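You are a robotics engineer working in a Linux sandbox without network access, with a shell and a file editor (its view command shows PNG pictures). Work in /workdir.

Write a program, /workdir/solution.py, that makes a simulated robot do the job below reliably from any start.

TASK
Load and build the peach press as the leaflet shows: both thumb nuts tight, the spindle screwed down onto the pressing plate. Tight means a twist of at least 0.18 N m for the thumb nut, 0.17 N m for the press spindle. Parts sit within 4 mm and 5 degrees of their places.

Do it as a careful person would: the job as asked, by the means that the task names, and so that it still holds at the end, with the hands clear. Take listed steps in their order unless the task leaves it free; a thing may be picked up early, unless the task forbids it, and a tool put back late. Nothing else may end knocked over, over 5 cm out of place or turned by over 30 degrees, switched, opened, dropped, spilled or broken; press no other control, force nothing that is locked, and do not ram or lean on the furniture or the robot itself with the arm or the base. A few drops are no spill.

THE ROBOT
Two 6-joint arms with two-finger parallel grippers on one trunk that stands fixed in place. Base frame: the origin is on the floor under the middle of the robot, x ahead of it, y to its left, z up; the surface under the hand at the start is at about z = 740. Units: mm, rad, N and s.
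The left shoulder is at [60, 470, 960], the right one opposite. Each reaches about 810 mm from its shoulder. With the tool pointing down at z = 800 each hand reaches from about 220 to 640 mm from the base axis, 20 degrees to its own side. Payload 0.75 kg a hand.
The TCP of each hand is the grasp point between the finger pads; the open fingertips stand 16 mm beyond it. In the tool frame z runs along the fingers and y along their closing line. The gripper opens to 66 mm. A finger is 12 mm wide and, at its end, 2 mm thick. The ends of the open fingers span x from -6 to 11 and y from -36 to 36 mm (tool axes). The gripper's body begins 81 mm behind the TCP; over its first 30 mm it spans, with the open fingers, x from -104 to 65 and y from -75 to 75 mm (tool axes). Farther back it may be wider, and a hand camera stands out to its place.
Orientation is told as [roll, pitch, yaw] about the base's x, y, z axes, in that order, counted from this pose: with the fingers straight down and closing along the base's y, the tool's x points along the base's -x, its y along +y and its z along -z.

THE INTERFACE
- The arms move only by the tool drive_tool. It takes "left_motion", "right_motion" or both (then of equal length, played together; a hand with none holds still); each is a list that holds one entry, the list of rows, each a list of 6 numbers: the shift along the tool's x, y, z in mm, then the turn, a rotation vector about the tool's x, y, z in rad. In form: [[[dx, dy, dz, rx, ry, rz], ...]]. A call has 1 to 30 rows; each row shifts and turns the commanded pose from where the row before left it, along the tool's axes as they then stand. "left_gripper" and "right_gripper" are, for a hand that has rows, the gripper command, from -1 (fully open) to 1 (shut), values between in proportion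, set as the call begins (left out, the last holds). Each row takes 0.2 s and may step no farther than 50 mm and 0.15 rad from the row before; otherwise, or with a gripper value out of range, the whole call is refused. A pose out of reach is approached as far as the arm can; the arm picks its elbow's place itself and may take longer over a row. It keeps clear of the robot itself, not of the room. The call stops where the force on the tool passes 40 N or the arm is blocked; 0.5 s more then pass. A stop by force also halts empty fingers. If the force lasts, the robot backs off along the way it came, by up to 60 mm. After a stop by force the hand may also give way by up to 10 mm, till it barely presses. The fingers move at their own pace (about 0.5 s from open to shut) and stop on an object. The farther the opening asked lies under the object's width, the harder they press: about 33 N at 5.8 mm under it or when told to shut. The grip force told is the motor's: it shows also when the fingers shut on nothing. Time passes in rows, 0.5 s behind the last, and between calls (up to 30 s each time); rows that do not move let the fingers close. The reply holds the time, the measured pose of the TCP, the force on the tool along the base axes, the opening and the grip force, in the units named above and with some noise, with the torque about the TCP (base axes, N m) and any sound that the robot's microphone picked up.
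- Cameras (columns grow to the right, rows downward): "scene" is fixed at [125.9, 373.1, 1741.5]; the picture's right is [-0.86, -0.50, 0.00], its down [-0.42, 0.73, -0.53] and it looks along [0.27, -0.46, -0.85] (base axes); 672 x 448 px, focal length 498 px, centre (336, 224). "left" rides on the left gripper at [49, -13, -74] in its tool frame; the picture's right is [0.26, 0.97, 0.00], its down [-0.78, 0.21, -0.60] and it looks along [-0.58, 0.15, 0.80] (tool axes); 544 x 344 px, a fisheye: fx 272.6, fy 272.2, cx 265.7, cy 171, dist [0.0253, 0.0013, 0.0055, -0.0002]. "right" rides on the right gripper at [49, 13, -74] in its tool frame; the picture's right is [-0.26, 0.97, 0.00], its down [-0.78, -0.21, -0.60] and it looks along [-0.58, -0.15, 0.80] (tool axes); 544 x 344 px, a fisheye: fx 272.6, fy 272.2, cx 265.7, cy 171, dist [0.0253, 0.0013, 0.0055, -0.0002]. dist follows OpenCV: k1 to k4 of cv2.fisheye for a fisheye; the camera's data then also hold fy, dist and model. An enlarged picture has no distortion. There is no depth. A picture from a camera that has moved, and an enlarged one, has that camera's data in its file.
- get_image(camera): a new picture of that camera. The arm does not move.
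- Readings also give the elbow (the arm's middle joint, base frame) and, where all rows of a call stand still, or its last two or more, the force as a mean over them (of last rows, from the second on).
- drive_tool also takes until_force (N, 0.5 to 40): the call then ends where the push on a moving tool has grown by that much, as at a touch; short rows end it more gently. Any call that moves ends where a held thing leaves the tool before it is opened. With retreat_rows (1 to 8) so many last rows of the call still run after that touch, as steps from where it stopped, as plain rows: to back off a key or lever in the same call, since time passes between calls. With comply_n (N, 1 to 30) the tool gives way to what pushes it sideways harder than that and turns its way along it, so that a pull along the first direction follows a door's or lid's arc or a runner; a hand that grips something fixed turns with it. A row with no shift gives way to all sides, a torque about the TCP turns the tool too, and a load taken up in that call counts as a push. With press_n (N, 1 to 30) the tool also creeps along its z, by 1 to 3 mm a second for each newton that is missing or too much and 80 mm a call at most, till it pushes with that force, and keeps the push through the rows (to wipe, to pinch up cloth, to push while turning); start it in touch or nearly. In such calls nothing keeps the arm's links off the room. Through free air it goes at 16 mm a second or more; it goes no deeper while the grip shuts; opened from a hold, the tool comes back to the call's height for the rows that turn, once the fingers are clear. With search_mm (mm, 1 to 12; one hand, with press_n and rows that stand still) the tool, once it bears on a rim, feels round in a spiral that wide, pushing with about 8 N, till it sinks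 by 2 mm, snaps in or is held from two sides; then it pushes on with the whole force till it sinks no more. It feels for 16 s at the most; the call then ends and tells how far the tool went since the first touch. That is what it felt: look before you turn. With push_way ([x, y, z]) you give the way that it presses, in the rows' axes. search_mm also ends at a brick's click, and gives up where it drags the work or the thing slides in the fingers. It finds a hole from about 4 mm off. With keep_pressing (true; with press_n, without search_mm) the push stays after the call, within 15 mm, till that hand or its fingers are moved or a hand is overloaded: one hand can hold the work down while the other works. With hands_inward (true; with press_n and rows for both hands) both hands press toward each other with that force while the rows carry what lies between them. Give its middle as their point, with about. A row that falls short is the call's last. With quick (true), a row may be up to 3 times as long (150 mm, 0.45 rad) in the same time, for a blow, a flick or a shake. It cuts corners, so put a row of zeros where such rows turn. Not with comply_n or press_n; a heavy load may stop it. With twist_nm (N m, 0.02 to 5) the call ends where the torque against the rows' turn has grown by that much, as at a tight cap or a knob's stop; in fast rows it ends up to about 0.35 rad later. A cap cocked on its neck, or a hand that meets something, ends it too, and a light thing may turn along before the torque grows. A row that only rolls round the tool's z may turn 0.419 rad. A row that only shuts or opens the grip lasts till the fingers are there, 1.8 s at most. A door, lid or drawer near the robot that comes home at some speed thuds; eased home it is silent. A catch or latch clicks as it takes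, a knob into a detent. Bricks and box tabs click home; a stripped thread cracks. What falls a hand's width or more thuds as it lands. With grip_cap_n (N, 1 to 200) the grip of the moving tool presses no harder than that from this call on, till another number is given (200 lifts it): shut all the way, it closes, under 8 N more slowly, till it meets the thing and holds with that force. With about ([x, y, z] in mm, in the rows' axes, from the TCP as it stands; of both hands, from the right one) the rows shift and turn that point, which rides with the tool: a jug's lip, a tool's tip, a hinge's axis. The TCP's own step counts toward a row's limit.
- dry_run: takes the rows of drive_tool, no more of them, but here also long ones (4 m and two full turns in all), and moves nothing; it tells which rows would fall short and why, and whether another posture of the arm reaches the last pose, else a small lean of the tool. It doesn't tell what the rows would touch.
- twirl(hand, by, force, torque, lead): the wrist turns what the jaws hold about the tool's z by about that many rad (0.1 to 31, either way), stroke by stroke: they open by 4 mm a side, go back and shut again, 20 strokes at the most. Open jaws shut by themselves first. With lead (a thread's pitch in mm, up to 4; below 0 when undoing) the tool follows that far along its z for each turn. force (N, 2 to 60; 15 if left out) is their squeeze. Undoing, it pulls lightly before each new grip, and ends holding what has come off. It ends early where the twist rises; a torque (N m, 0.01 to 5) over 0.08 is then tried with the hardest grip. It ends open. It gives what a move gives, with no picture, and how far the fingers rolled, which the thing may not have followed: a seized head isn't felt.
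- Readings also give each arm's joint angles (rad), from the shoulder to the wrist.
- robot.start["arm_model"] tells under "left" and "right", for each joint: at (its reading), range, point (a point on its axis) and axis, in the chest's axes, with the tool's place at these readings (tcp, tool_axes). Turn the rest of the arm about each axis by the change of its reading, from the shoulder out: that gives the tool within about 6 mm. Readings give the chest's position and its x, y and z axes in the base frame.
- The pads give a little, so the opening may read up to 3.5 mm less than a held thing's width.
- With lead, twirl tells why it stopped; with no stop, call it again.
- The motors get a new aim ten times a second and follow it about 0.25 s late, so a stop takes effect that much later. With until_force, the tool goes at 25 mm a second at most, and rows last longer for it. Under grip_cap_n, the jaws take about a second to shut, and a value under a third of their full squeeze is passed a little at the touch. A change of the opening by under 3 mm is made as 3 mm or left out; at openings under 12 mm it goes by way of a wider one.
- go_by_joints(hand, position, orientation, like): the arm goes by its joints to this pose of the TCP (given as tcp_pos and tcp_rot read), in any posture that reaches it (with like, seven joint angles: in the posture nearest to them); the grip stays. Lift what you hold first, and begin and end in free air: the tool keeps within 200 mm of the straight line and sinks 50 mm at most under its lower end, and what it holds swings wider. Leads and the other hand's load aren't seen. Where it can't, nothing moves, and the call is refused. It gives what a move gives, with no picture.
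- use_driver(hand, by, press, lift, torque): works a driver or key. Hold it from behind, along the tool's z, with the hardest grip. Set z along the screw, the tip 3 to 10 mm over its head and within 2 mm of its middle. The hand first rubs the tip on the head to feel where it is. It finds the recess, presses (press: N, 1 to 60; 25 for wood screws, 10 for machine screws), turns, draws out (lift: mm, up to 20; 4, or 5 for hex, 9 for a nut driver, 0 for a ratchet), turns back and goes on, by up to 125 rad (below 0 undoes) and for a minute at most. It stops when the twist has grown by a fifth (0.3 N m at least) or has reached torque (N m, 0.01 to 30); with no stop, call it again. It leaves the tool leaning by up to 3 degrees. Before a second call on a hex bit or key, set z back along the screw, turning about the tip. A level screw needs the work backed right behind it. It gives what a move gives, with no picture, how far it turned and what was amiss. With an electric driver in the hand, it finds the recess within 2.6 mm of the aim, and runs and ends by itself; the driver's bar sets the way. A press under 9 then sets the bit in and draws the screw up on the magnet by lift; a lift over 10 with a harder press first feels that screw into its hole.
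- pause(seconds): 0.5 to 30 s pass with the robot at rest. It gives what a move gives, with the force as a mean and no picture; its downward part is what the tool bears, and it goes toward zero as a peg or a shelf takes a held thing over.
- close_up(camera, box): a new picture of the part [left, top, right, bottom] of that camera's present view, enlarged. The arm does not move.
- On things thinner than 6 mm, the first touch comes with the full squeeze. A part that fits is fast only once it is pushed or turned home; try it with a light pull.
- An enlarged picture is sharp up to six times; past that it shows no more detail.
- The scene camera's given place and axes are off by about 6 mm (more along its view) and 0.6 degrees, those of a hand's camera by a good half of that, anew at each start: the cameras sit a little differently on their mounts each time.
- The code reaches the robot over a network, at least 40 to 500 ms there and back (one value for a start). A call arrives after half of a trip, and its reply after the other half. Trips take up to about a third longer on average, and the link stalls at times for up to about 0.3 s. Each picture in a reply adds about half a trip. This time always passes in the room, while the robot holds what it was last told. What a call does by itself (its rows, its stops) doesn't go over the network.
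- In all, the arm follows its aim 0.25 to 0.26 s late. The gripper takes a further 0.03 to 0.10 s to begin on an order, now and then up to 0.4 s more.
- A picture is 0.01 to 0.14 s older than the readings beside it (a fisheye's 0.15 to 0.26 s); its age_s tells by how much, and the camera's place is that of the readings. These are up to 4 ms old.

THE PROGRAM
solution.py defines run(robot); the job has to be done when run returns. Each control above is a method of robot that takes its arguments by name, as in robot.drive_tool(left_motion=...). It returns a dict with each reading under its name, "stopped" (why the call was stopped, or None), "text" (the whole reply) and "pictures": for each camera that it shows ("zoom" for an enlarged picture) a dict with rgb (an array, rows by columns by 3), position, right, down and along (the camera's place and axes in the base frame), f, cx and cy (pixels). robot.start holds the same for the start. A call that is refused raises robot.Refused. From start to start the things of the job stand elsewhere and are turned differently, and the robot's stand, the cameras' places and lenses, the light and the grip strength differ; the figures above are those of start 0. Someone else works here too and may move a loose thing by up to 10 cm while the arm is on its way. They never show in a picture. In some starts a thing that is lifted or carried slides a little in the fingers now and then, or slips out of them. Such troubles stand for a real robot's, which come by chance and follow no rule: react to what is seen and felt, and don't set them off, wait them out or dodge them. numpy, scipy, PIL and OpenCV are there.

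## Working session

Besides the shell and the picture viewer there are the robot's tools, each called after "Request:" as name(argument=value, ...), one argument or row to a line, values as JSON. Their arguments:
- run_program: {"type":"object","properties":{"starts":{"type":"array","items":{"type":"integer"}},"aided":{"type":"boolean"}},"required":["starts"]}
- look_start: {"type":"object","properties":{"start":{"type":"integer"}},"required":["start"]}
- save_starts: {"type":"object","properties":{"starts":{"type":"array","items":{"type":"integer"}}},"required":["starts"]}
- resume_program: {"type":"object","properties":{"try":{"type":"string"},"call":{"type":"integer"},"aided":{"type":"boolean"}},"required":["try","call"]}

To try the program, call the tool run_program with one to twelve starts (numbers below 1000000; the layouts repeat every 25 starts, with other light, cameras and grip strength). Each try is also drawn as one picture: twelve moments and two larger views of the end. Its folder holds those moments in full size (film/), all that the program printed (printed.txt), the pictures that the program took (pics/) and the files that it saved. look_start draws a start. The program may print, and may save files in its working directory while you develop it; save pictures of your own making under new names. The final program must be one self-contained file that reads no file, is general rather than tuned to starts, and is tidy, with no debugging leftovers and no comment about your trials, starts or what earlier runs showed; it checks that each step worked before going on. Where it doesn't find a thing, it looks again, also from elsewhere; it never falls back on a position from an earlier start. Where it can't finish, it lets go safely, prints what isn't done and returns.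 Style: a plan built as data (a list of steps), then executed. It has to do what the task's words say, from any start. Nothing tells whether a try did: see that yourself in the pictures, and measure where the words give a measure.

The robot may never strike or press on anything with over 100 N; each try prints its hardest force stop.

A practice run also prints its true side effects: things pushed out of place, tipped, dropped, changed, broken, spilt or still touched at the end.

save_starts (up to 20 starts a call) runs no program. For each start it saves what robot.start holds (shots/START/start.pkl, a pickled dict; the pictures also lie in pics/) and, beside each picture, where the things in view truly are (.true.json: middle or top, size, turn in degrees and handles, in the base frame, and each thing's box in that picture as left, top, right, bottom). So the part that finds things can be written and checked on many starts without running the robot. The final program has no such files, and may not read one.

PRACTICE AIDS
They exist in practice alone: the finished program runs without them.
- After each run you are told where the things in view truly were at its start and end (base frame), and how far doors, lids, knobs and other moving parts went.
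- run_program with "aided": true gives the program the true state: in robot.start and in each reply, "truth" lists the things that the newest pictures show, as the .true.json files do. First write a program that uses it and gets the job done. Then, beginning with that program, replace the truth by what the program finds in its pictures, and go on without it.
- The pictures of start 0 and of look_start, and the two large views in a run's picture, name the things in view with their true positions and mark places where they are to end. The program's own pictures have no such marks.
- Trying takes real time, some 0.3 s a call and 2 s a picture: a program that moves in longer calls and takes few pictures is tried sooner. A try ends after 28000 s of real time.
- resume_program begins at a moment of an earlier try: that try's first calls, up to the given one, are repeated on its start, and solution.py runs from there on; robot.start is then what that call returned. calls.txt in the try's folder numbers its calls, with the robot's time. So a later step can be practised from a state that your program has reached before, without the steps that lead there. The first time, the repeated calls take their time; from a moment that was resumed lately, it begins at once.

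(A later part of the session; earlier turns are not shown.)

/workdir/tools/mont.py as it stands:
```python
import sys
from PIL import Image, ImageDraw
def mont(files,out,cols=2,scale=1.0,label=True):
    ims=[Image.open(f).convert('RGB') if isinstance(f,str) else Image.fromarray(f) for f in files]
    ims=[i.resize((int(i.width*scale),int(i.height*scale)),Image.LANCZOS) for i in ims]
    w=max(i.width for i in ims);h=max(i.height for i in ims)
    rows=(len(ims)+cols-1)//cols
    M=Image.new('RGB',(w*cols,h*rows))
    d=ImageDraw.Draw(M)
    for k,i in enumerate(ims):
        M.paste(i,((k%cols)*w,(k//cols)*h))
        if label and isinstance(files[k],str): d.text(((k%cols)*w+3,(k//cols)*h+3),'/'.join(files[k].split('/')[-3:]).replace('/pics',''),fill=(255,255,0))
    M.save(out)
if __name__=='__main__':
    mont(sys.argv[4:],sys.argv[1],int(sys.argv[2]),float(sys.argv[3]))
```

```bash
cd /workdir; python tools/mont.py tmp/m.png 4 0.75 runs/049_start19/ov0{609,625,629,644}.jpg runs/049_start11/ov0{453,472,500,564}.jpg; awk '$1>=606 && $1<=642' runs/049_start19/trace.txt | cut -c1-160; awk '/== 7 /,/== 8 /' runs/049_start11/log.txt | cut -c1-170
```

```text
606 1058 r follow<straight<pick 5 [441.3, -343.3, 781.8] [0.64, 0.69, 1.73, -0.74, 1.19, 2.45] F [7, 4, -7] o 27.3 
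607 1064 r follow<travel<hover 25 [308.9, 173.8, 916.1] [1.29, 0.9, 0.8, -0.44, 0.82, 0.73] F [-4, -15, -2] o 27.3 
610 1069 r follow<straight<lower 3 [307.0, 172.4, 901.7] [1.3, 0.9, 0.84, -0.46, 0.79, 0.76] F [1, 4, 2] o 27.3 
611 1070 r settle<lower<try_seat 1 [305.1, 173.8, 900.6] [1.3, 0.9, 0.84, -0.46, 0.78, 0.76] F [4, 10, 0] o 27.3 
612 1071 r settle<lower<try_seat 1 [305.3, 175.0, 902.4] [1.3, 0.9, 0.84, -0.46, 0.78, 0.76] F [-3, -10, -2] o 27.3 
613 1072 r settle<lower<try_seat 1 [305.6, 175.0, 903.0] [1.3, 0.9, 0.84, -0.46, 0.78, 0.76] F [1, 0, 0] o 27.3 
614 1074 r settle<lower<try_seat 1 [305.6, 175.5, 903.3] [1.3, 0.9, 0.84, -0.46, 0.77, 0.76] F [-1, -2, 0] o 27.3 
615 1075 r settle<lower<try_seat 1 [305.8, 175.1, 898.8] [1.3, 0.9, 0.86, -0.47, 0.76, 0.77] F [3, 10, 5] o 27.3 
616 1076 r settle<lower<try_seat 1 [306.0, 175.3, 898.8] [1.29, 0.9, 0.86, -0.46, 0.75, 0.75] F [-1, -2, 4] o 27.3 
617 1077 r settle<lower<try_seat 1 [306.2, 175.5, 898.9] [1.29, 0.9, 0.86, -0.44, 0.74, 0.73] F [0, 1, 3] o 27.3 
618 1078 r settle<lower<try_seat 1 [306.1, 175.3, 899.0] [1.29, 0.89, 0.86, -0.43, 0.74, 0.73] F [-1, -2, 0] o 27.3 
619 1079 r settle<lower<try_seat 1 [306.0, 175.3, 898.9] [1.29, 0.89, 0.86, -0.43, 0.74, 0.71] F [-2, -4, 2] o 27.3 
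620 1080 r settle<lower<try_seat 1 [306.1, 175.3, 898.9] [1.29, 0.89, 0.86, -0.44, 0.74, 0.72] F [2, 11, 6] o 27.3 
621 1082 r settle<lower<try_seat 1 [306.1, 175.1, 898.9] [1.29, 0.89, 0.88, -0.44, 0.73, 0.72] F [3, 15, 6] o 27.3 
622 1084 r follow<straight<try_seat 8 [304.5, 174.3, 919.7] [1.3, 0.89, 0.8, -0.44, 0.83, 0.74] F [-4, -16, -1] o 27.3 
623 1086 r follow<travel<hover 2 [303.9, 175.4, 917.3] [1.3, 0.89, 0.81, -0.43, 0.82, 0.71] F [2, 13, 0] o 27.3 
626 1093 r follow<straight<bring_over 17 [298.9, 176.8, 914.7] [1.38, 0.85, 1.07, -1.16, 0.65, 1.29] F [2, 6, 0] o 27.3 
630 1100 r follow<straight<lower 3 [299.3, 176.5, 909.0] [1.38, 0.85, 1.1, -1.25, 0.62, 1.4] F [0, 2, 3] o 27.3 
631 1101 r settle<lower<try_seat 1 [298.2, 176.5, 905.4] [1.38, 0.85, 1.11, -1.25, 0.61, 1.39] F [0, 9, 0] o 27.3 
632 1102 r settle<lower<try_seat 1 [299.4, 175.5, 903.4] [1.37, 0.85, 1.11, -1.25, 0.61, 1.39] F [0, 1, -1] o 27.3 
633 1103 r settle<lower<try_seat 1 [299.8, 175.4, 903.3] [1.37, 0.85, 1.11, -1.25, 0.61, 1.39] F [-1, -5, -2] o 27.3 
634 1104 r settle<lower<try_seat 1 [299.6, 176.0, 904.1] [1.37, 0.85, 1.11, -1.24, 0.61, 1.38] F [-1, -8, -1] o 27.3 
635 1105 r settle<lower<try_seat 1 [300.1, 177.2, 906.5] [1.37, 0.85, 1.11, -1.26, 0.6, 1.39] F [-2, -2, 1] o 27.3 
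636 1106 r settle<lower<try_seat 1 [300.1, 177.1, 905.1] [1.37, 0.85, 1.12, -1.28, 0.6, 1.42] F [0, 5, 0] o 27.3 
637 1108 r settle<lower<try_seat 1 [299.6, 175.8, 902.1] [1.37, 0.85, 1.12, -1.26, 0.6, 1.4] F [-1, 2, -1] o 27.3 
638 1109 r settle<lower<try_seat 1 [298.6, 176.3, 898.9] [1.37, 0.85, 1.13, -1.27, 0.58, 1.4] F [0, 7, -1] o 27.3 
639 1110 r settle<lower<try_seat 1 [299.1, 175.9, 897.9] [1.37, 0.85, 1.13, -1.26, 0.58, 1.4] F [2, 6, -2] o 27.3 
640 1112 r grip<let_go<try_seat 1 [298.5, 175.2, 896.5] [1.37, 0.85, 1.13, -1.25, 0.58, 1.38] F [-2, -3, 0] o 40.2 
641 1114 r follow<straight<let_go 9 [267.3, 147.1, 921.0] [1.42, 0.7, 1.33, -1.31, 0.61, 1.48] F [3, 11, -3] o 40.2 
642 1116 r grip<let_go<try_seat 1 [267.6, 146.0, 920.3] [1.42, 0.7, 1.34, -1.33, 0.61, 1.5] F [3, 12, -4] o 65.9 
[433 752s 647] == 7 sleeve over the stack
[439 763s 654]   recheck SLEEVE e0.81 p1.00 s0.86 moved [1.3 1.1 0.8] [0.1 0.2 0. ] truth [3.1 2.3 0.8]
[449 776s 660]   grip left 3.9 33.2 tilt 32 q [-0.04, 0.84, 1.22, -0.31, 1.58, -0.44]
[453 786s 669]   ~ look sleeve(360,-129,854,-27,6)
[453 786s 669]   measure_load SLEEVE e0.80 p1.00 s0.51 moved [-1.8 -0.3 -0.3] [0.7 0.8 0. ] truth [ 4.6  2.9 -0.5]
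[453 786s 670]   measure PRESS e0.76 p0.38 s0.14 moved [ 0.5 -0.7  0.9] [ 0.1 -0.2 -0. ] truth [3.1 1.9 1.4]
[467 805s 700] >> press sleeve: it does not go down, trying again
[472 812s 709]   ~ look sleeve(362,-130,848,-32,4) ring1(364,-129,793,-111,0) divider(364,-127,782,-115,0)
[472 812s 709]   measure_load SLEEVE e0.79 p1.00 s0.52 moved [-2.1 -0.3  1. ] [-0.5  2.1  0. ] truth [3.4 3.  0.5]
[472 812s 709]   measure PRESS e0.70 p0.38 s0.15 moved [ 0.7 -0.7  0.5] [0.2 0.  0.2] truth [4.1 1.2 1. ]
[494 840s 748] >> press sleeve: it does not go down, trying again
[500 848s 758]   ~ look drain(363,-129,760,-130,0) sleeve(362,-130,846,-32,2) divider(364,-126,782,-115,0) ring0(362,-128,772,-17,0)
[500 848s 758]   measure_load SLEEVE e0.92 p1.00 s0.52 moved [-1.6 -3.1 -0.1] [-3.3  1.6 -0. ] truth [3.6 1.6 1. ]
[500 848s 759]   measure PRESS e0.62 p0.50 s0.18 moved [ 1.  -1.1  0.5] [ 0.  -0.2  0.4] truth [4.9 0.3 1. ]
[525 877s 791] >> press sleeve: it does not go down, trying again
[530 885s 801]   ~ look sleeve(363,-127,843,-31,1) ring1(364,-128,793,-111,0) divider(364,-125,782,-115,0) ring0(362,-128,772,-18,0)
[530 885s 802]   measure_load SLEEVE e0.92 p1.00 s0.52 moved [-0.2 -0.3 -0.1] [-0.3  0.2 -0. ] truth [3.8 0.8 0.5]
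[530 885s 802]   measure PRESS e0.69 p0.50 s0.23 moved [-0.5  0.9 -0. ] [-0.2  0.7 -0.8] truth [5.4 1.5 0.5]
[564 925s 850]   ~ look drain(363,-128,760,-131,0) sleeve(363,-127,789,-32,0) ring1(364,-128,793,-114,0) divider(364,-127,782,-117,0)
[564 925s 850]   measure PRESS e0.57 p0.73 s0.47 moved [0.4 0.3 1.4] [ 0.   0.2 -0.1] truth [5.1 1.5 1.9]
[564 925s 850]   is_seated SLEEVE e0.92 p1.00 s0.69 moved [ 1.2  2.2 -0.9] [-0.1 -0.5  0. ] truth [3.5 1.9 0.5]
[564 925s 851] >> press sleeve: it does not sit well, taking it up again
[570 939s 860]   recheck SLEEVE e0.88 p1.00 s0.69 moved [ 0.5  0.9 -1.6] [ 0.1  0.5 -0. ] truth [ 3.3  3.2 -0.2]
[580 953s 870]   grip right 2.3 32.7 tilt 0 q [0.79, 0.53, 1.63, -0.03, 1.0, 0.21]
[584 963s 885]   ~ look pan(363,-129,765,-132,0) drain(362,-129,760,-129,0) sleeve(360,-132,856,-25,1) ring1(361,-128,793,-110,0) divider(358,-130,782,-113,0) ring0(361,-
[584 963s 885]   measure_load SLEEVE e0.81 p1.00 s0.65 moved [-2.2  0.8 -1.4] [ 0.4 -1.3 -0. ] truth [3.5 2.9 0.5]
[584 963s 886]   measure PRESS e0.75 p0.67 s0.34 moved [-2.5  1.3 -0.6] [-0.1 -0.2 -0.5] truth [ 2.1  2.8 -0.1]
[612 1000s 925]   ~ look sleeve(361,-129,789,-28,0) ring1(363,-128,793,-111,0) divider(361,-129,782,-115,0)
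[612 1000s 925]   measure PRESS e0.69 p0.72 s0.50 moved [ 0.5 -0.2  1.1] [-0.4  1.   0.5] truth [4.1 3.  1.6]
[612 1000s 926]   is_seated SLEEVE e0.90 p1.00 s0.70 moved [-0.9  0.5 -1.3] [-0.4 -0.7 -0. ] truth [ 3.9  2.6 -0.2]
[612 1000s 926] == 8 pressing plate into the sleeve
```

View /workdir/tmp/m.png

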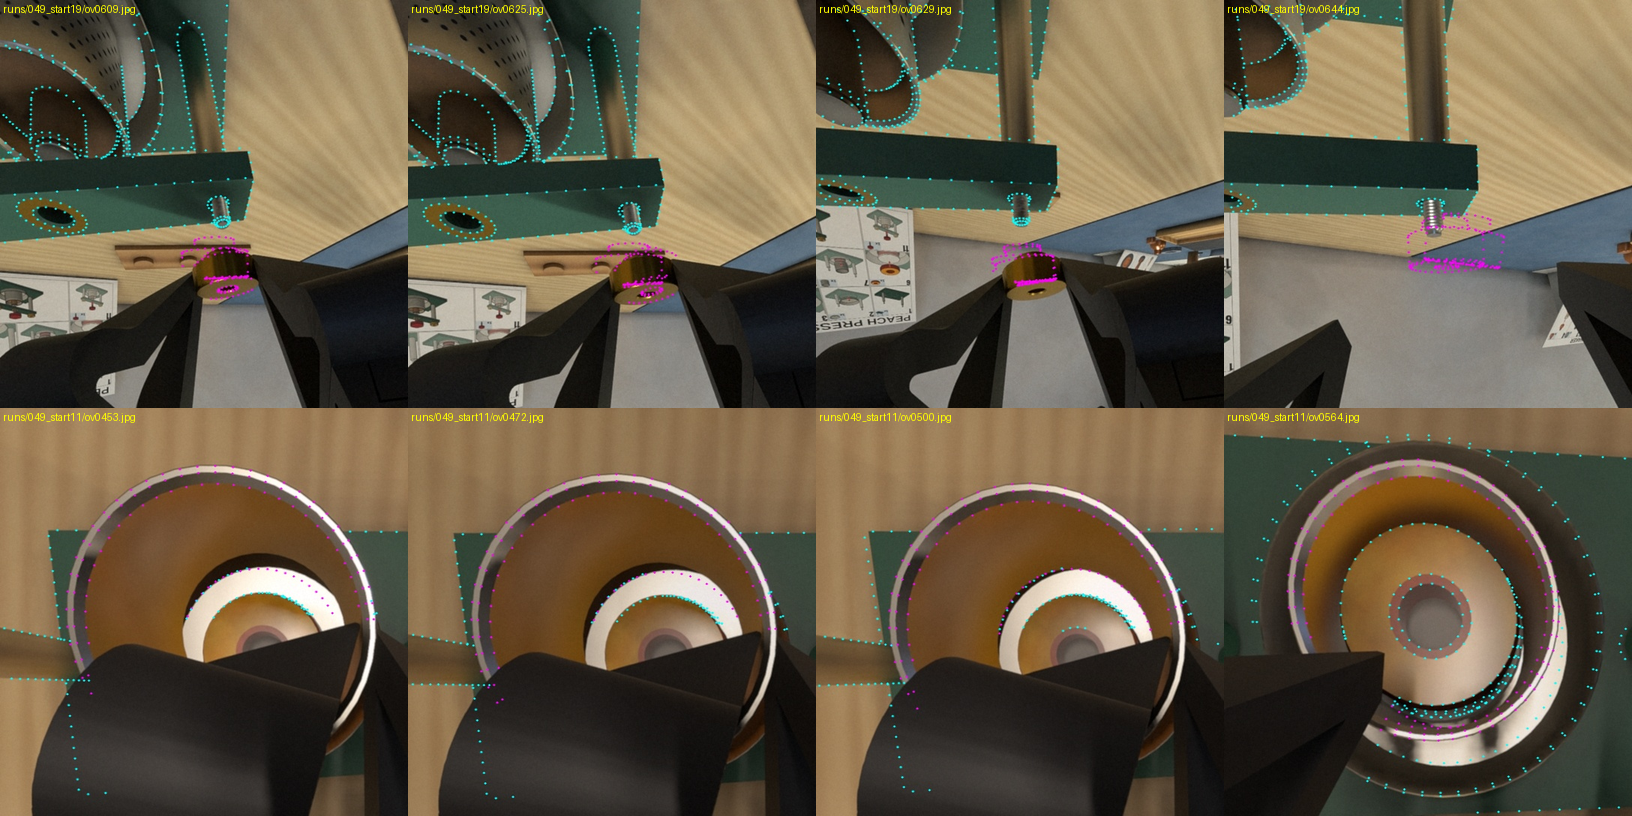

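```bash
cd /workdir && ls && wc -l src/*
```

```text
exp
pics
runs
shots
solution.py
src
start0
tmp
tools
   147 src/a_geometry.py
    59 src/b_parts.py
   246 src/b_shapes.py
    14 src/c_colours.py
   290 src/c_vision.py
   198 src/d_arm.py
   169 src/e_room.py
   254 src/f_finding.py
   107 src/g_grips.py
   592 src/h_builder.py
   222 src/i_job.py
  2298 total
```

```bash
cd /workdir && cat src/a_geometry.py src/b_shapes.py src/b_parts.py src/c_colours.py
```

```text
"""Builds the peach press with two arms, guided by the hand cameras.

Units are mm, rad and N. A pose is a 4x4 matrix; most functions also take stacks of them.
"""
from contextlib import contextmanager, suppress
from dataclasses import dataclass, field
from functools import cached_property
from itertools import product

import cv2
import numpy as np
from scipy.optimize import least_squares
from scipy.spatial.transform import Rotation

TABLE = 740.0
DEG = np.pi / 180


class Trouble(Exception):
    """A step did not go as planned."""


class OutOfReach(Trouble):
    """The press stands where the arms can't work on it."""


class Stuck(Trouble):
    """A part on its thread does not go where it should."""


class Slipped(Trouble):
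    """The held thing is gone from the fingers."""


# ---------------------------------------------------------------- poses

def shift(x=0.0, y=0.0, z=0.0):
    offset = np.stack(np.broadcast_arrays(x, y, z), -1)
    pose = np.tile(np.eye(4), offset.shape[:-1] + (1, 1))
    pose[..., :3, 3] = offset
    return pose


def turn(axis, angle):
    i, j = {'x': (1, 2), 'y': (2, 0), 'z': (0, 1)}[axis]
    pose = np.tile(np.eye(4), np.shape(angle) + (1, 1))
    pose[..., i, i] = pose[..., j, j] = np.cos(angle)
    pose[..., j, i] = np.sin(angle)
    pose[..., i, j] = -np.sin(angle)
    return pose


def pose_of(step):
    """The pose for a shift and a rotation vector, six numbers."""
    step = np.asarray(step, float)
    pose = shift(step[..., 0], step[..., 1], step[..., 2])
    pose[..., :3, :3] = Rotation.from_rotvec(step[..., 3:]).as_matrix()
    return pose


def step_of(pose):
    return np.concatenate([pose[..., :3, 3], Rotation.from_matrix(pose[..., :3, :3]).as_rotvec()], -1)


def invert(pose):
    return np.linalg.inv(pose)


def carry(pose, points):
    """Points (n, 3) given in a frame, expressed in the frame's parent."""
    return points @ np.swapaxes(pose[..., :3, :3], -1, -2) + pose[..., None, :3, 3]


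def length(vectors):
    return np.linalg.norm(vectors, axis=-1)


def unit(vectors):
    return vectors / np.maximum(length(vectors), 1e-9)[..., None]


def heading(vector):
    return np.arctan2(vector[..., 1], vector[..., 0])


def wrap(angle, period=2 * np.pi):
    return (angle + period / 2) % period - period / 2


def lean(pose):
    """The angle between a frame's z and the vertical."""
    return np.arccos(np.clip(pose[..., 2, 2], -1, 1))


def grid(*axes):
    """Every combination of the values, one flat array for each axis."""
    return [values.ravel() for values in np.meshgrid(*axes, indexing='ij')]


def between(start, end, count):
    """Poses on the straight way from start (left out) to end."""
    steps = np.linspace(0, 1, count + 1)[1:, None] * step_of(invert(start) @ end)
    return start @ pose_of(steps)


DOWN = turn('y', np.pi)


def pointing(azimuth, tilt, spin=0.0):
    """Fingers tilted out of the vertical toward an azimuth, then rolled about themselves."""
    return turn('z', azimuth) @ turn('y', -tilt) @ DOWN @ turn('z', spin)


# ---------------------------------------------------------------- kinematics

SHOULDERS = {'left': np.array([60.0, 470.0, 960.0]), 'right': np.array([60.0, -470.0, 960.0])}
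ELBOW_OFFSET, UPPER_ARM, FOREARM, HAND = 60.0, 300.0, 300.0, 199.75
# The ranges in use keep off the joints' stops, the stretched elbow and the straight wrist.
JOINT_LOW = np.array([-2.0, -1.2, 0.45, -2.9, 0.28, -2.95])
JOINT_HIGH = np.array([2.0, 1.19, 2.9, 2.9, 2.12, 2.95])


def arm_frames(root, joints):
    """The poses of upper arm, forearm and tool, for an arm whose shoulder has the pose `root`."""
    q = np.moveaxis(joints, -1, 0)
    upper = root @ turn('z', q[0]) @ turn('y', q[1]) @ shift(z=UPPER_ARM)
    fore = upper @ shift(ELBOW_OFFSET) @ turn('y', q[2]) @ shift(z=FOREARM)
    return upper, fore, fore @ turn('z', q[3]) @ turn('y', q[4]) @ turn('z', q[5]) @ shift(z=HAND)


def arm_joints(root, tool):
    """The joint angles for a tool pose, elbow up; the arm is stretched toward what is too far."""
    tool = invert(root) @ tool
    wrist = tool[..., :3, 3] - HAND * tool[..., :3, 2]
    upper, crank = np.hypot(ELBOW_OFFSET, UPPER_ARM), np.arctan2(ELBOW_OFFSET, UPPER_ARM)
    bend = np.arccos(np.clip((length(wrist) ** 2 - upper ** 2 - FOREARM ** 2) / (2 * upper * FOREARM), -1, 1))
    slope = (np.arctan2(length(wrist[..., :2]), wrist[..., 2])
             - np.arctan2(FOREARM * np.sin(bend), upper + FOREARM * np.cos(bend)))
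    rest = np.swapaxes(turn('z', heading(wrist)) @ turn('y', slope + bend), -1, -2) @ tool
    return np.stack([heading(wrist), slope - crank, bend + crank, heading(rest[..., :3, 2]), lean(rest),
                     np.arctan2(rest[..., 2, 1], -rest[..., 2, 0])], -1)


def joint_margin(joints):
    """How far the nearest joint is from the end of its range; below zero it is beyond."""
    return np.minimum(joints - JOINT_LOW, JOINT_HIGH - joints).min(-1)


# ---------------------------------------------------------------- shapes

def circle(radius, z, x=0.0):
    """Points on a level circle, with their tangents: (n, 2, 3)."""
    angle = np.linspace(0, 2 * np.pi, int(np.clip(2 * radius, 14, 56)), endpoint=False)
    cos, sin, zero = np.cos(angle), np.sin(angle), 0 * angle
    return np.stack([np.c_[x + radius * cos, radius * sin, z + zero], np.c_[-sin, cos, zero]], 1)


def segment(start, end, spacing=5.0):
    start, end = np.array(start, float), np.array(end, float)
    count = int(np.clip(length(end - start) / spacing, 2, 24))
    share = (np.arange(count)[:, None] + 0.5) / count
    return np.stack([start + share * (end - start), np.tile(unit(end - start), (count, 1))], 1)


def corner_distance(*gaps):
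    """The signed distance to a convex body from the distances to its faces."""
    return np.sqrt(sum(np.maximum(gap, 0) ** 2 for gap in gaps)) + np.minimum(np.maximum.reduce(gaps), 0)


class Bore:
    """An upright round hole, given as (radius, z) from below; a blind one has a floor."""

    def __init__(self, *profile, x=0.0, blind=False):
        self.radii, self.heights = np.array(profile, float).T
        self.x, self.blind = x, blind

    def outside(self, points):
        return np.hypot(points[..., 0] - self.x, points[..., 1]) - np.interp(points[..., 2], self.heights, self.radii)

    def depth(self, points):
        inside = -self.outside(points)
        return np.minimum(inside, points[..., 2] - self.heights[0]) if self.blind else inside

    def creases(self):
        return [circle(radius, z, self.x) for radius, z in zip(self.radii, self.heights)]


class Round(Bore):
    """An upright turned body, given as (radius, z) from below."""

    def __init__(self, *profile, x=0.0, bores=()):
        super().__init__(*profile, x=x)
        self.bores = bores

    def distance(self, points):
        z = points[..., 2]
        return corner_distance(self.outside(points), np.maximum(self.heights[0] - z, z - self.heights[-1]))

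    def flanks(self, eye):
        """The lines along which the wall turns away from the eye."""
        toward, lines = eye[:2] - [self.x, 0], []
        for (r0, r1), (z0, z1) in zip(zip(self.radii, self.radii[1:]), zip(self.heights, self.heights[1:])):
            cosine = (r0 + (r1 - r0) / (z1 - z0) * (eye[2] - z0)) / max(length(toward), 1e-6)
            if z1 - z0 > 4 and abs(cosine) < 0.9:
                for angle in heading(toward) + np.array([1, -1]) * np.arccos(cosine):
                    ends = [(self.x + r * np.cos(angle), r * np.sin(angle), z) for r, z in ((r0, z0), (r1, z1))]
                    lines.append(segment(*ends, spacing=3.0))
        return lines


class Knob:
    """An upright knob with six lobes, one of them along x."""
    bores = ()

    def __init__(self, radius, lobe, low, high):
        self.radius, self.lobe, self.low, self.high = radius, lobe, low, high

    def reach(self, angle):
        return self.radius + self.lobe * np.cos(6 * angle)

    def rim(self, z, count):
        angle = np.linspace(0, 2 * np.pi, count, endpoint=False) + np.array([[0], [1e-3]])
        here, ahead = np.stack([self.reach(angle) * np.cos(angle), self.reach(angle) * np.sin(angle), z + 0 * angle], -1)
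        return np.stack([here, unit(ahead - here)], 1)

    def distance(self, points):
        z = points[..., 2]
        return corner_distance(length(points[..., :2]) - self.reach(heading(points)),
                               np.maximum(self.low - z, z - self.high))

    def creases(self):
        return [self.rim(z, 48) for z in (self.low, self.high)]

    def flanks(self, eye):
        points, tangents = np.swapaxes(self.rim(self.low, 240), 0, 1)
        facing = np.cross(tangents, eye - points)[:, 2] > 0
        return [segment(point, [*point[:2], self.high], 3.0) for point in points[facing != np.roll(facing, 1)]]


class Block:
    def __init__(self, low, high, bores=()):
        self.low, self.high, self.bores = np.array(low, float), np.array(high, float), bores

    def distance(self, points):
        return corner_distance(*np.moveaxis(np.maximum(self.low - points, points - self.high), -1, 0))

    def creases(self):
        corners = np.array(grid(*zip(self.low, self.high))).T
        return [segment(a, b) for a in corners for b in corners if (b > a).sum() == 1 and (b >= a).all()]

    def flanks(self, eye):
        return []


class Balls:
    """Spheres, given as (x, y, z, radius)."""
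    bores = ()

    def __init__(self, spheres):
        self.spheres = spheres

    def distance(self, points):
        return (length(points[..., None, :] - self.spheres[:, :3]) - self.spheres[:, 3]).min(-1)

    def creases(self):
        return [circle(radius, z, x) + [[0, y, 0], [0, 0, 0]] for x, y, z, radius in self.spheres]


class Placed:
    """A whole shape as one solid of a larger one."""
    bores = ()

    def __init__(self, shape, pose):
        self.shape, self.pose, self.inverse = shape, pose, invert(pose)

    def moved(self, line):
        return np.stack([carry(self.pose, line[:, 0]), line[:, 1] @ self.pose[:3, :3].T], 1)

    def distance(self, points):
        return self.shape.distance(carry(self.inverse, points))

    def creases(self):
        return [self.moved(self.shape.creases)]

    def flanks(self, eye):
        eye = carry(self.inverse, eye[None])[0]
        return [self.moved(line) for solid in self.shape.solids for line in solid.flanks(eye)]


@dataclass(eq=False)
class Shape:
    """What a thing looks like and the room it takes.

    It looks the same again after a turn of `symmetry` about its z (0: after any turn). It lies on the
    table in one of its `rests`, or leans out of that by about `wobble`; after a fall it may also lie
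    rolled over by one of its `falls`. A round thing with lobes has to be tried in each of its `spins`.
    Falls and spins are in degrees.
    """
    solids: list
    marks: list = field(default_factory=list)
    paints: dict = field(default_factory=dict)
    symmetry: float = 0.0
    rests: list = field(default_factory=lambda: [shift()])
    wobble: float = 0.006
    falls: tuple = ()
    spins: tuple = (0,)

    def distance(self, points):
        return np.minimum.reduce([np.maximum.reduce([solid.distance(points)] + [b.depth(points) for b in solid.bores])
                                  for solid in self.solids])

    @cached_property
    def creases(self):
        bodies = self.solids + [bore for solid in self.solids for bore in solid.bores]
        return np.vstack([line for body in bodies for line in body.creases()] + self.marks)

    @cached_property
    def middle(self):
        return (self.creases[:, 0].min(0) + self.creases[:, 0].max(0)) / 2

    @cached_property
    def radius(self):
        return length(self.creases[:, 0] - self.middle).max()

    @cached_property
    def all_rests(self):
        fallen = [turn('x', fall * DEG) @ shift(*-self.middle) for fall in self.falls]
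        return self.rests + [shift(z=-carry(pose, self.creases[:, 0])[:, 2].min()) @ pose for pose in fallen]

    def hides(self, points, eye, start=0.0):
        """Which of the points the eye cannot see for this shape."""
        ways, far = unit(eye - points), length(eye - points)
        along, hidden = np.full(len(points), start), np.zeros(len(points), bool)
        for _ in range(40):
            gap = self.distance(points + along[:, None] * ways)
            hidden |= gap < -0.08
            along = np.minimum(along + np.maximum(0.8 * gap, 0.4 + 0.03 * along), far)
            if (hidden | (along > np.minimum(far - 1, 400))).all():
                break
        return hidden

    def outline(self, eye):
        """The edges that the eye sees, as points and tangents."""
        edges = np.vstack([self.creases] + [line for solid in self.solids for line in solid.flanks(eye)])
        return edges[~self.hides(edges[:, 0], eye, 0.4)]


@dataclass(eq=False)
class Thing:
    name: str
    shape: Shape
    pose: np.ndarray = None
    seen_from: np.ndarray = None
    merit: float = 0.0
    fallen: bool = False

    @property
    def rests(self):
        return self.shape.all_rests if self.fallen else self.shape.rests

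    @property
    def bare_rests(self):
        """The rests in which it touches the very surface that it lies on."""
        return [rest for rest in self.rests if carry(rest, self.shape.creases[:, 0])[:, 2].min() < 2]

    @property
    def middle(self):
        return carry(self.pose, self.shape.middle[None])[0]

    def distance(self, points):
        return self.shape.distance(carry(invert(self.pose), points))

    def hides(self, points, eye):
        ways = unit(points - eye)
        near = length(np.cross(self.middle - eye, ways)) < self.shape.radius
        near &= length(points - eye) > length(self.middle - eye) - self.shape.radius
        if near.any():
            frame = invert(self.pose)
            near[near] = self.shape.hides(carry(frame, points[near]), carry(frame, eye[None])[0], 1.0)
        return near


def gap_to(things, points, reach):
    """How far each point is from the nearest of the things, as far as that is within `reach`."""
    least = np.full(points.shape[:-1], np.inf)
    for thing in things:
        near = length(points - thing.middle) < thing.shape.radius + reach
        if near.any():
            least[near] = np.minimum(least[near], thing.distance(points[near]))
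    return least


#SHAPES
def around(radius, z, count=10):
    angle = np.linspace(0, 2 * np.pi, count, endpoint=False)
    return np.c_[radius * np.cos(angle), radius * np.sin(angle), z + 0 * angle]


def spots(xs, ys, z):
    return np.array(grid(xs, ys, [z]), float).T


POST_X, BASE_TOP, RECESS_FLOOR, POST_TOP, STUD_TOP = 78.0, 17.0, 12.0, 115.0, 143.0
POSTS = (-POST_X, POST_X)
PEDESTAL, DISH_FLOOR = 20.0, 4.0

BASE = Shape([Block((-100, -65, 0), (100, 65, BASE_TOP),
                    [Bore((48.7, RECESS_FLOOR), (48.7, 16), (50, BASE_TOP), blind=True)])]
             + [Round((8, BASE_TOP), (8, POST_TOP), x=x) for x in POSTS]
             + [Round((4, POST_TOP), (4, STUD_TOP - 1), (3, STUD_TOP), x=x) for x in POSTS],
             paints={'green': spots((-94, -60, -20, 20, 60, 94), (-59, -30, 30, 59), BASE_TOP)}, symmetry=np.pi)
PAN = Shape([Round((46.5, 0), (56, 27), bores=[Bore((46.4, 4.3), (54.8, 27), blind=True)]),
             Round((4, 4.3), (4, 10), (2.5, 12))],
            paints={'grey': np.vstack([around(38, 5), around(18, 5, 5)])})
DRAIN = Shape([Round((28, 0), (28, 7.6), bores=[Bore((4.6, 6.4), (5.8, 7.6))])],
              paints={'slate': np.vstack([around(26, 7.6), around(9, 7.6, 4)])},
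              rests=[shift(z=PEDESTAL), shift()])
RING = Shape([Round((24.5, 0), (26.1, 8), (24.5, 16), bores=[Bore((9, 16))])], [circle(11.5, 16)],
             paints={'peach': np.vstack([around(21, 16), around(15, 16, 5)])},
             rests=[shift(z=DISH_FLOOR), shift()], falls=(90,))
DIVIDER = Shape([Round((28, 1), (28, 3.8), (27, 5))], paints={'white': np.vstack([around(23, 5), around(8, 5, 4)])},
                rests=[shift(z=PEDESTAL), shift()])
SLEEVE = Shape([Round((32.5, 0), (32.5, 65.6), bores=[Bore((29.5, 0), (29.5, 64.3), (31, 66))])], falls=(90,))
PRESSER = Shape([Round((28.1, 0), (28.1, 5.2), (26.7, 6.8)), Round((11, 6.8), (11, 34.1)), Round((8.8, 34.1), (8.8, 37))],
                paints={'brown': around(20, 6.8), 'grey': around(4, 37, 4)},
                rests=[shift(z=PEDESTAL), shift()], falls=(120,))
BAR = Shape([Block((-94, -15, 0), (94, 15, 16), [Bore((5.4, 16), x=x) for x in POSTS] + [Bore((7.4, 16))])],
            [circle(12.4, 16)], paints={'green': spots((-89, -62, -42, -22, 22, 42, 62, 89), (-9, 9), 16)},
            symmetry=np.pi, wobble=0.18, falls=(90, -90, 180))
NUT = Shape([Round((9, 0), (9, 5.4)), Round((15, 5.4), (15, 16.5), (14.5, 17), bores=[Bore((4.4, 16.3), (4.9, 17))])],
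            paints={'brass': around(10, 17, 8)}, falls=(42, 90, 180))
SPINDLE = Shape([Round((3, 0), (4.4, 1.5), (4.4, 16)), Round((5.8, 16), (5.8, 61)), Knob(23.9, 1.1, 61, 77)],
                paints={'red': np.vstack([around(19, 65, 7), around(19, 74, 7)])}, wobble=0.1, spins=(0, 15, 30, 45),
                rests=[shift(-50, 0, 3.5) @ turn('y', 71 * DEG), shift(-50, 0, 28) @ turn('y', 90 * DEG),
                       shift(z=78) @ DOWN])
DISH = Shape([Block((-80, -45, 0), (80, 45, DISH_FLOOR))]
             + [Block((-80, y, DISH_FLOOR), (80, y + 5, 7)) for y in (-45, 40)]
             + [Block((x, -45, DISH_FLOOR), (x + 5, 45, 7)) for x in (-80, 75)],
             paints={'grey': np.vstack([spots((-70, 0, 70), (-30, 0, 30), DISH_FLOOR)])}, symmetry=np.pi)
BOARD = Shape([Block((-125, -40, 0), (125, 40, 9))] + [Round((20, 9), (20, PEDESTAL), x=x) for x in (-85, 0, 85)],
              paints={'brown': spots((-119, -43, 43, 119), (-33, -20, 20, 33), 9)}, symmetry=np.pi)
REST = Shape([Block((-130, -25, 0), (130, 25, 5)), Block((80, -25, 5), (130, 25, 40), [Bore((7, 40), x=105)])]
             + [Block((x - 4.7, -25, 5), (x + 4.7, 25, 15.3)) for x in (-80, 20)],
             paints={'brown': np.vstack([spots((-120, -95, -60, -30, 0, 45), (-17, 17), 5),
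                                         spots((88, 122), (-17, 17), 40)])}, symmetry=2 * np.pi)
TRAYS = (DISH, BOARD, REST)
# The leaflet faces the robot to within 40 degrees.
LEAFLET = Shape([Block((-210, 0, -1), (210, 297, 0))], symmetry=80 * DEG, wobble=0.01,
                paints={'grey': spots(range(-200, 201, 40), (9, 50, 100, 160), 0),
                        'wood': np.vstack([spots(range(-200, 201, 40), [-10], 20), spots((-226, 226), (5, 20), 0)])},
                rests=[turn('z', -130 * DEG) @ turn('x', 63 * DEG)])
BEHIND_LEAFLET = Shape([Block((-215, 0, -500), (215, 297, -25))])
# The ranges of redness, blueness and brightness, counted from those of the table.
COLOURS = {'green': ((-0.9, -0.28), (0.0, 0.25), (-1.4, 0.1)),
           'white': ((-0.3, -0.09), (0.17, 0.45), (-0.15, 1.0)),
           'grey': ((-0.3, -0.09), (0.17, 0.45), (-0.7, 1.0)),
           'slate': ((-0.22, -0.07), (0.15, 0.35), (-1.8, -0.55)),
           'peach': ((-0.05, 0.3), (-1.7, -0.3), (-0.3, 0.9)),
           'brass': ((-0.15, 0.22), (-1.4, -0.35), (-0.9, 0.7)),
           'red': ((0.55, 1.5), (-0.25, 0.3), (-1.4, 0.3)),
           'brown': ((0.08, 0.22), (-0.22, 0.05), (-0.8, 0.15)),
           'wood': ((-0.06, 0.09), (-0.15, 0.1), (-0.8, 0.45))}
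SHINY = ('brass', 'peach')    # these may be washed out by a highlight
FINGER_CORNERS = np.array([(x, y, z) for z, low, high, thick in ((16, -3, 8, 2), (0, -8, 13, 9), (-29, -21, 22, 22),
                                                                 (-48, -28, 28, 28))
                           for x in (low, high) for y in (0, thick)], float)
```

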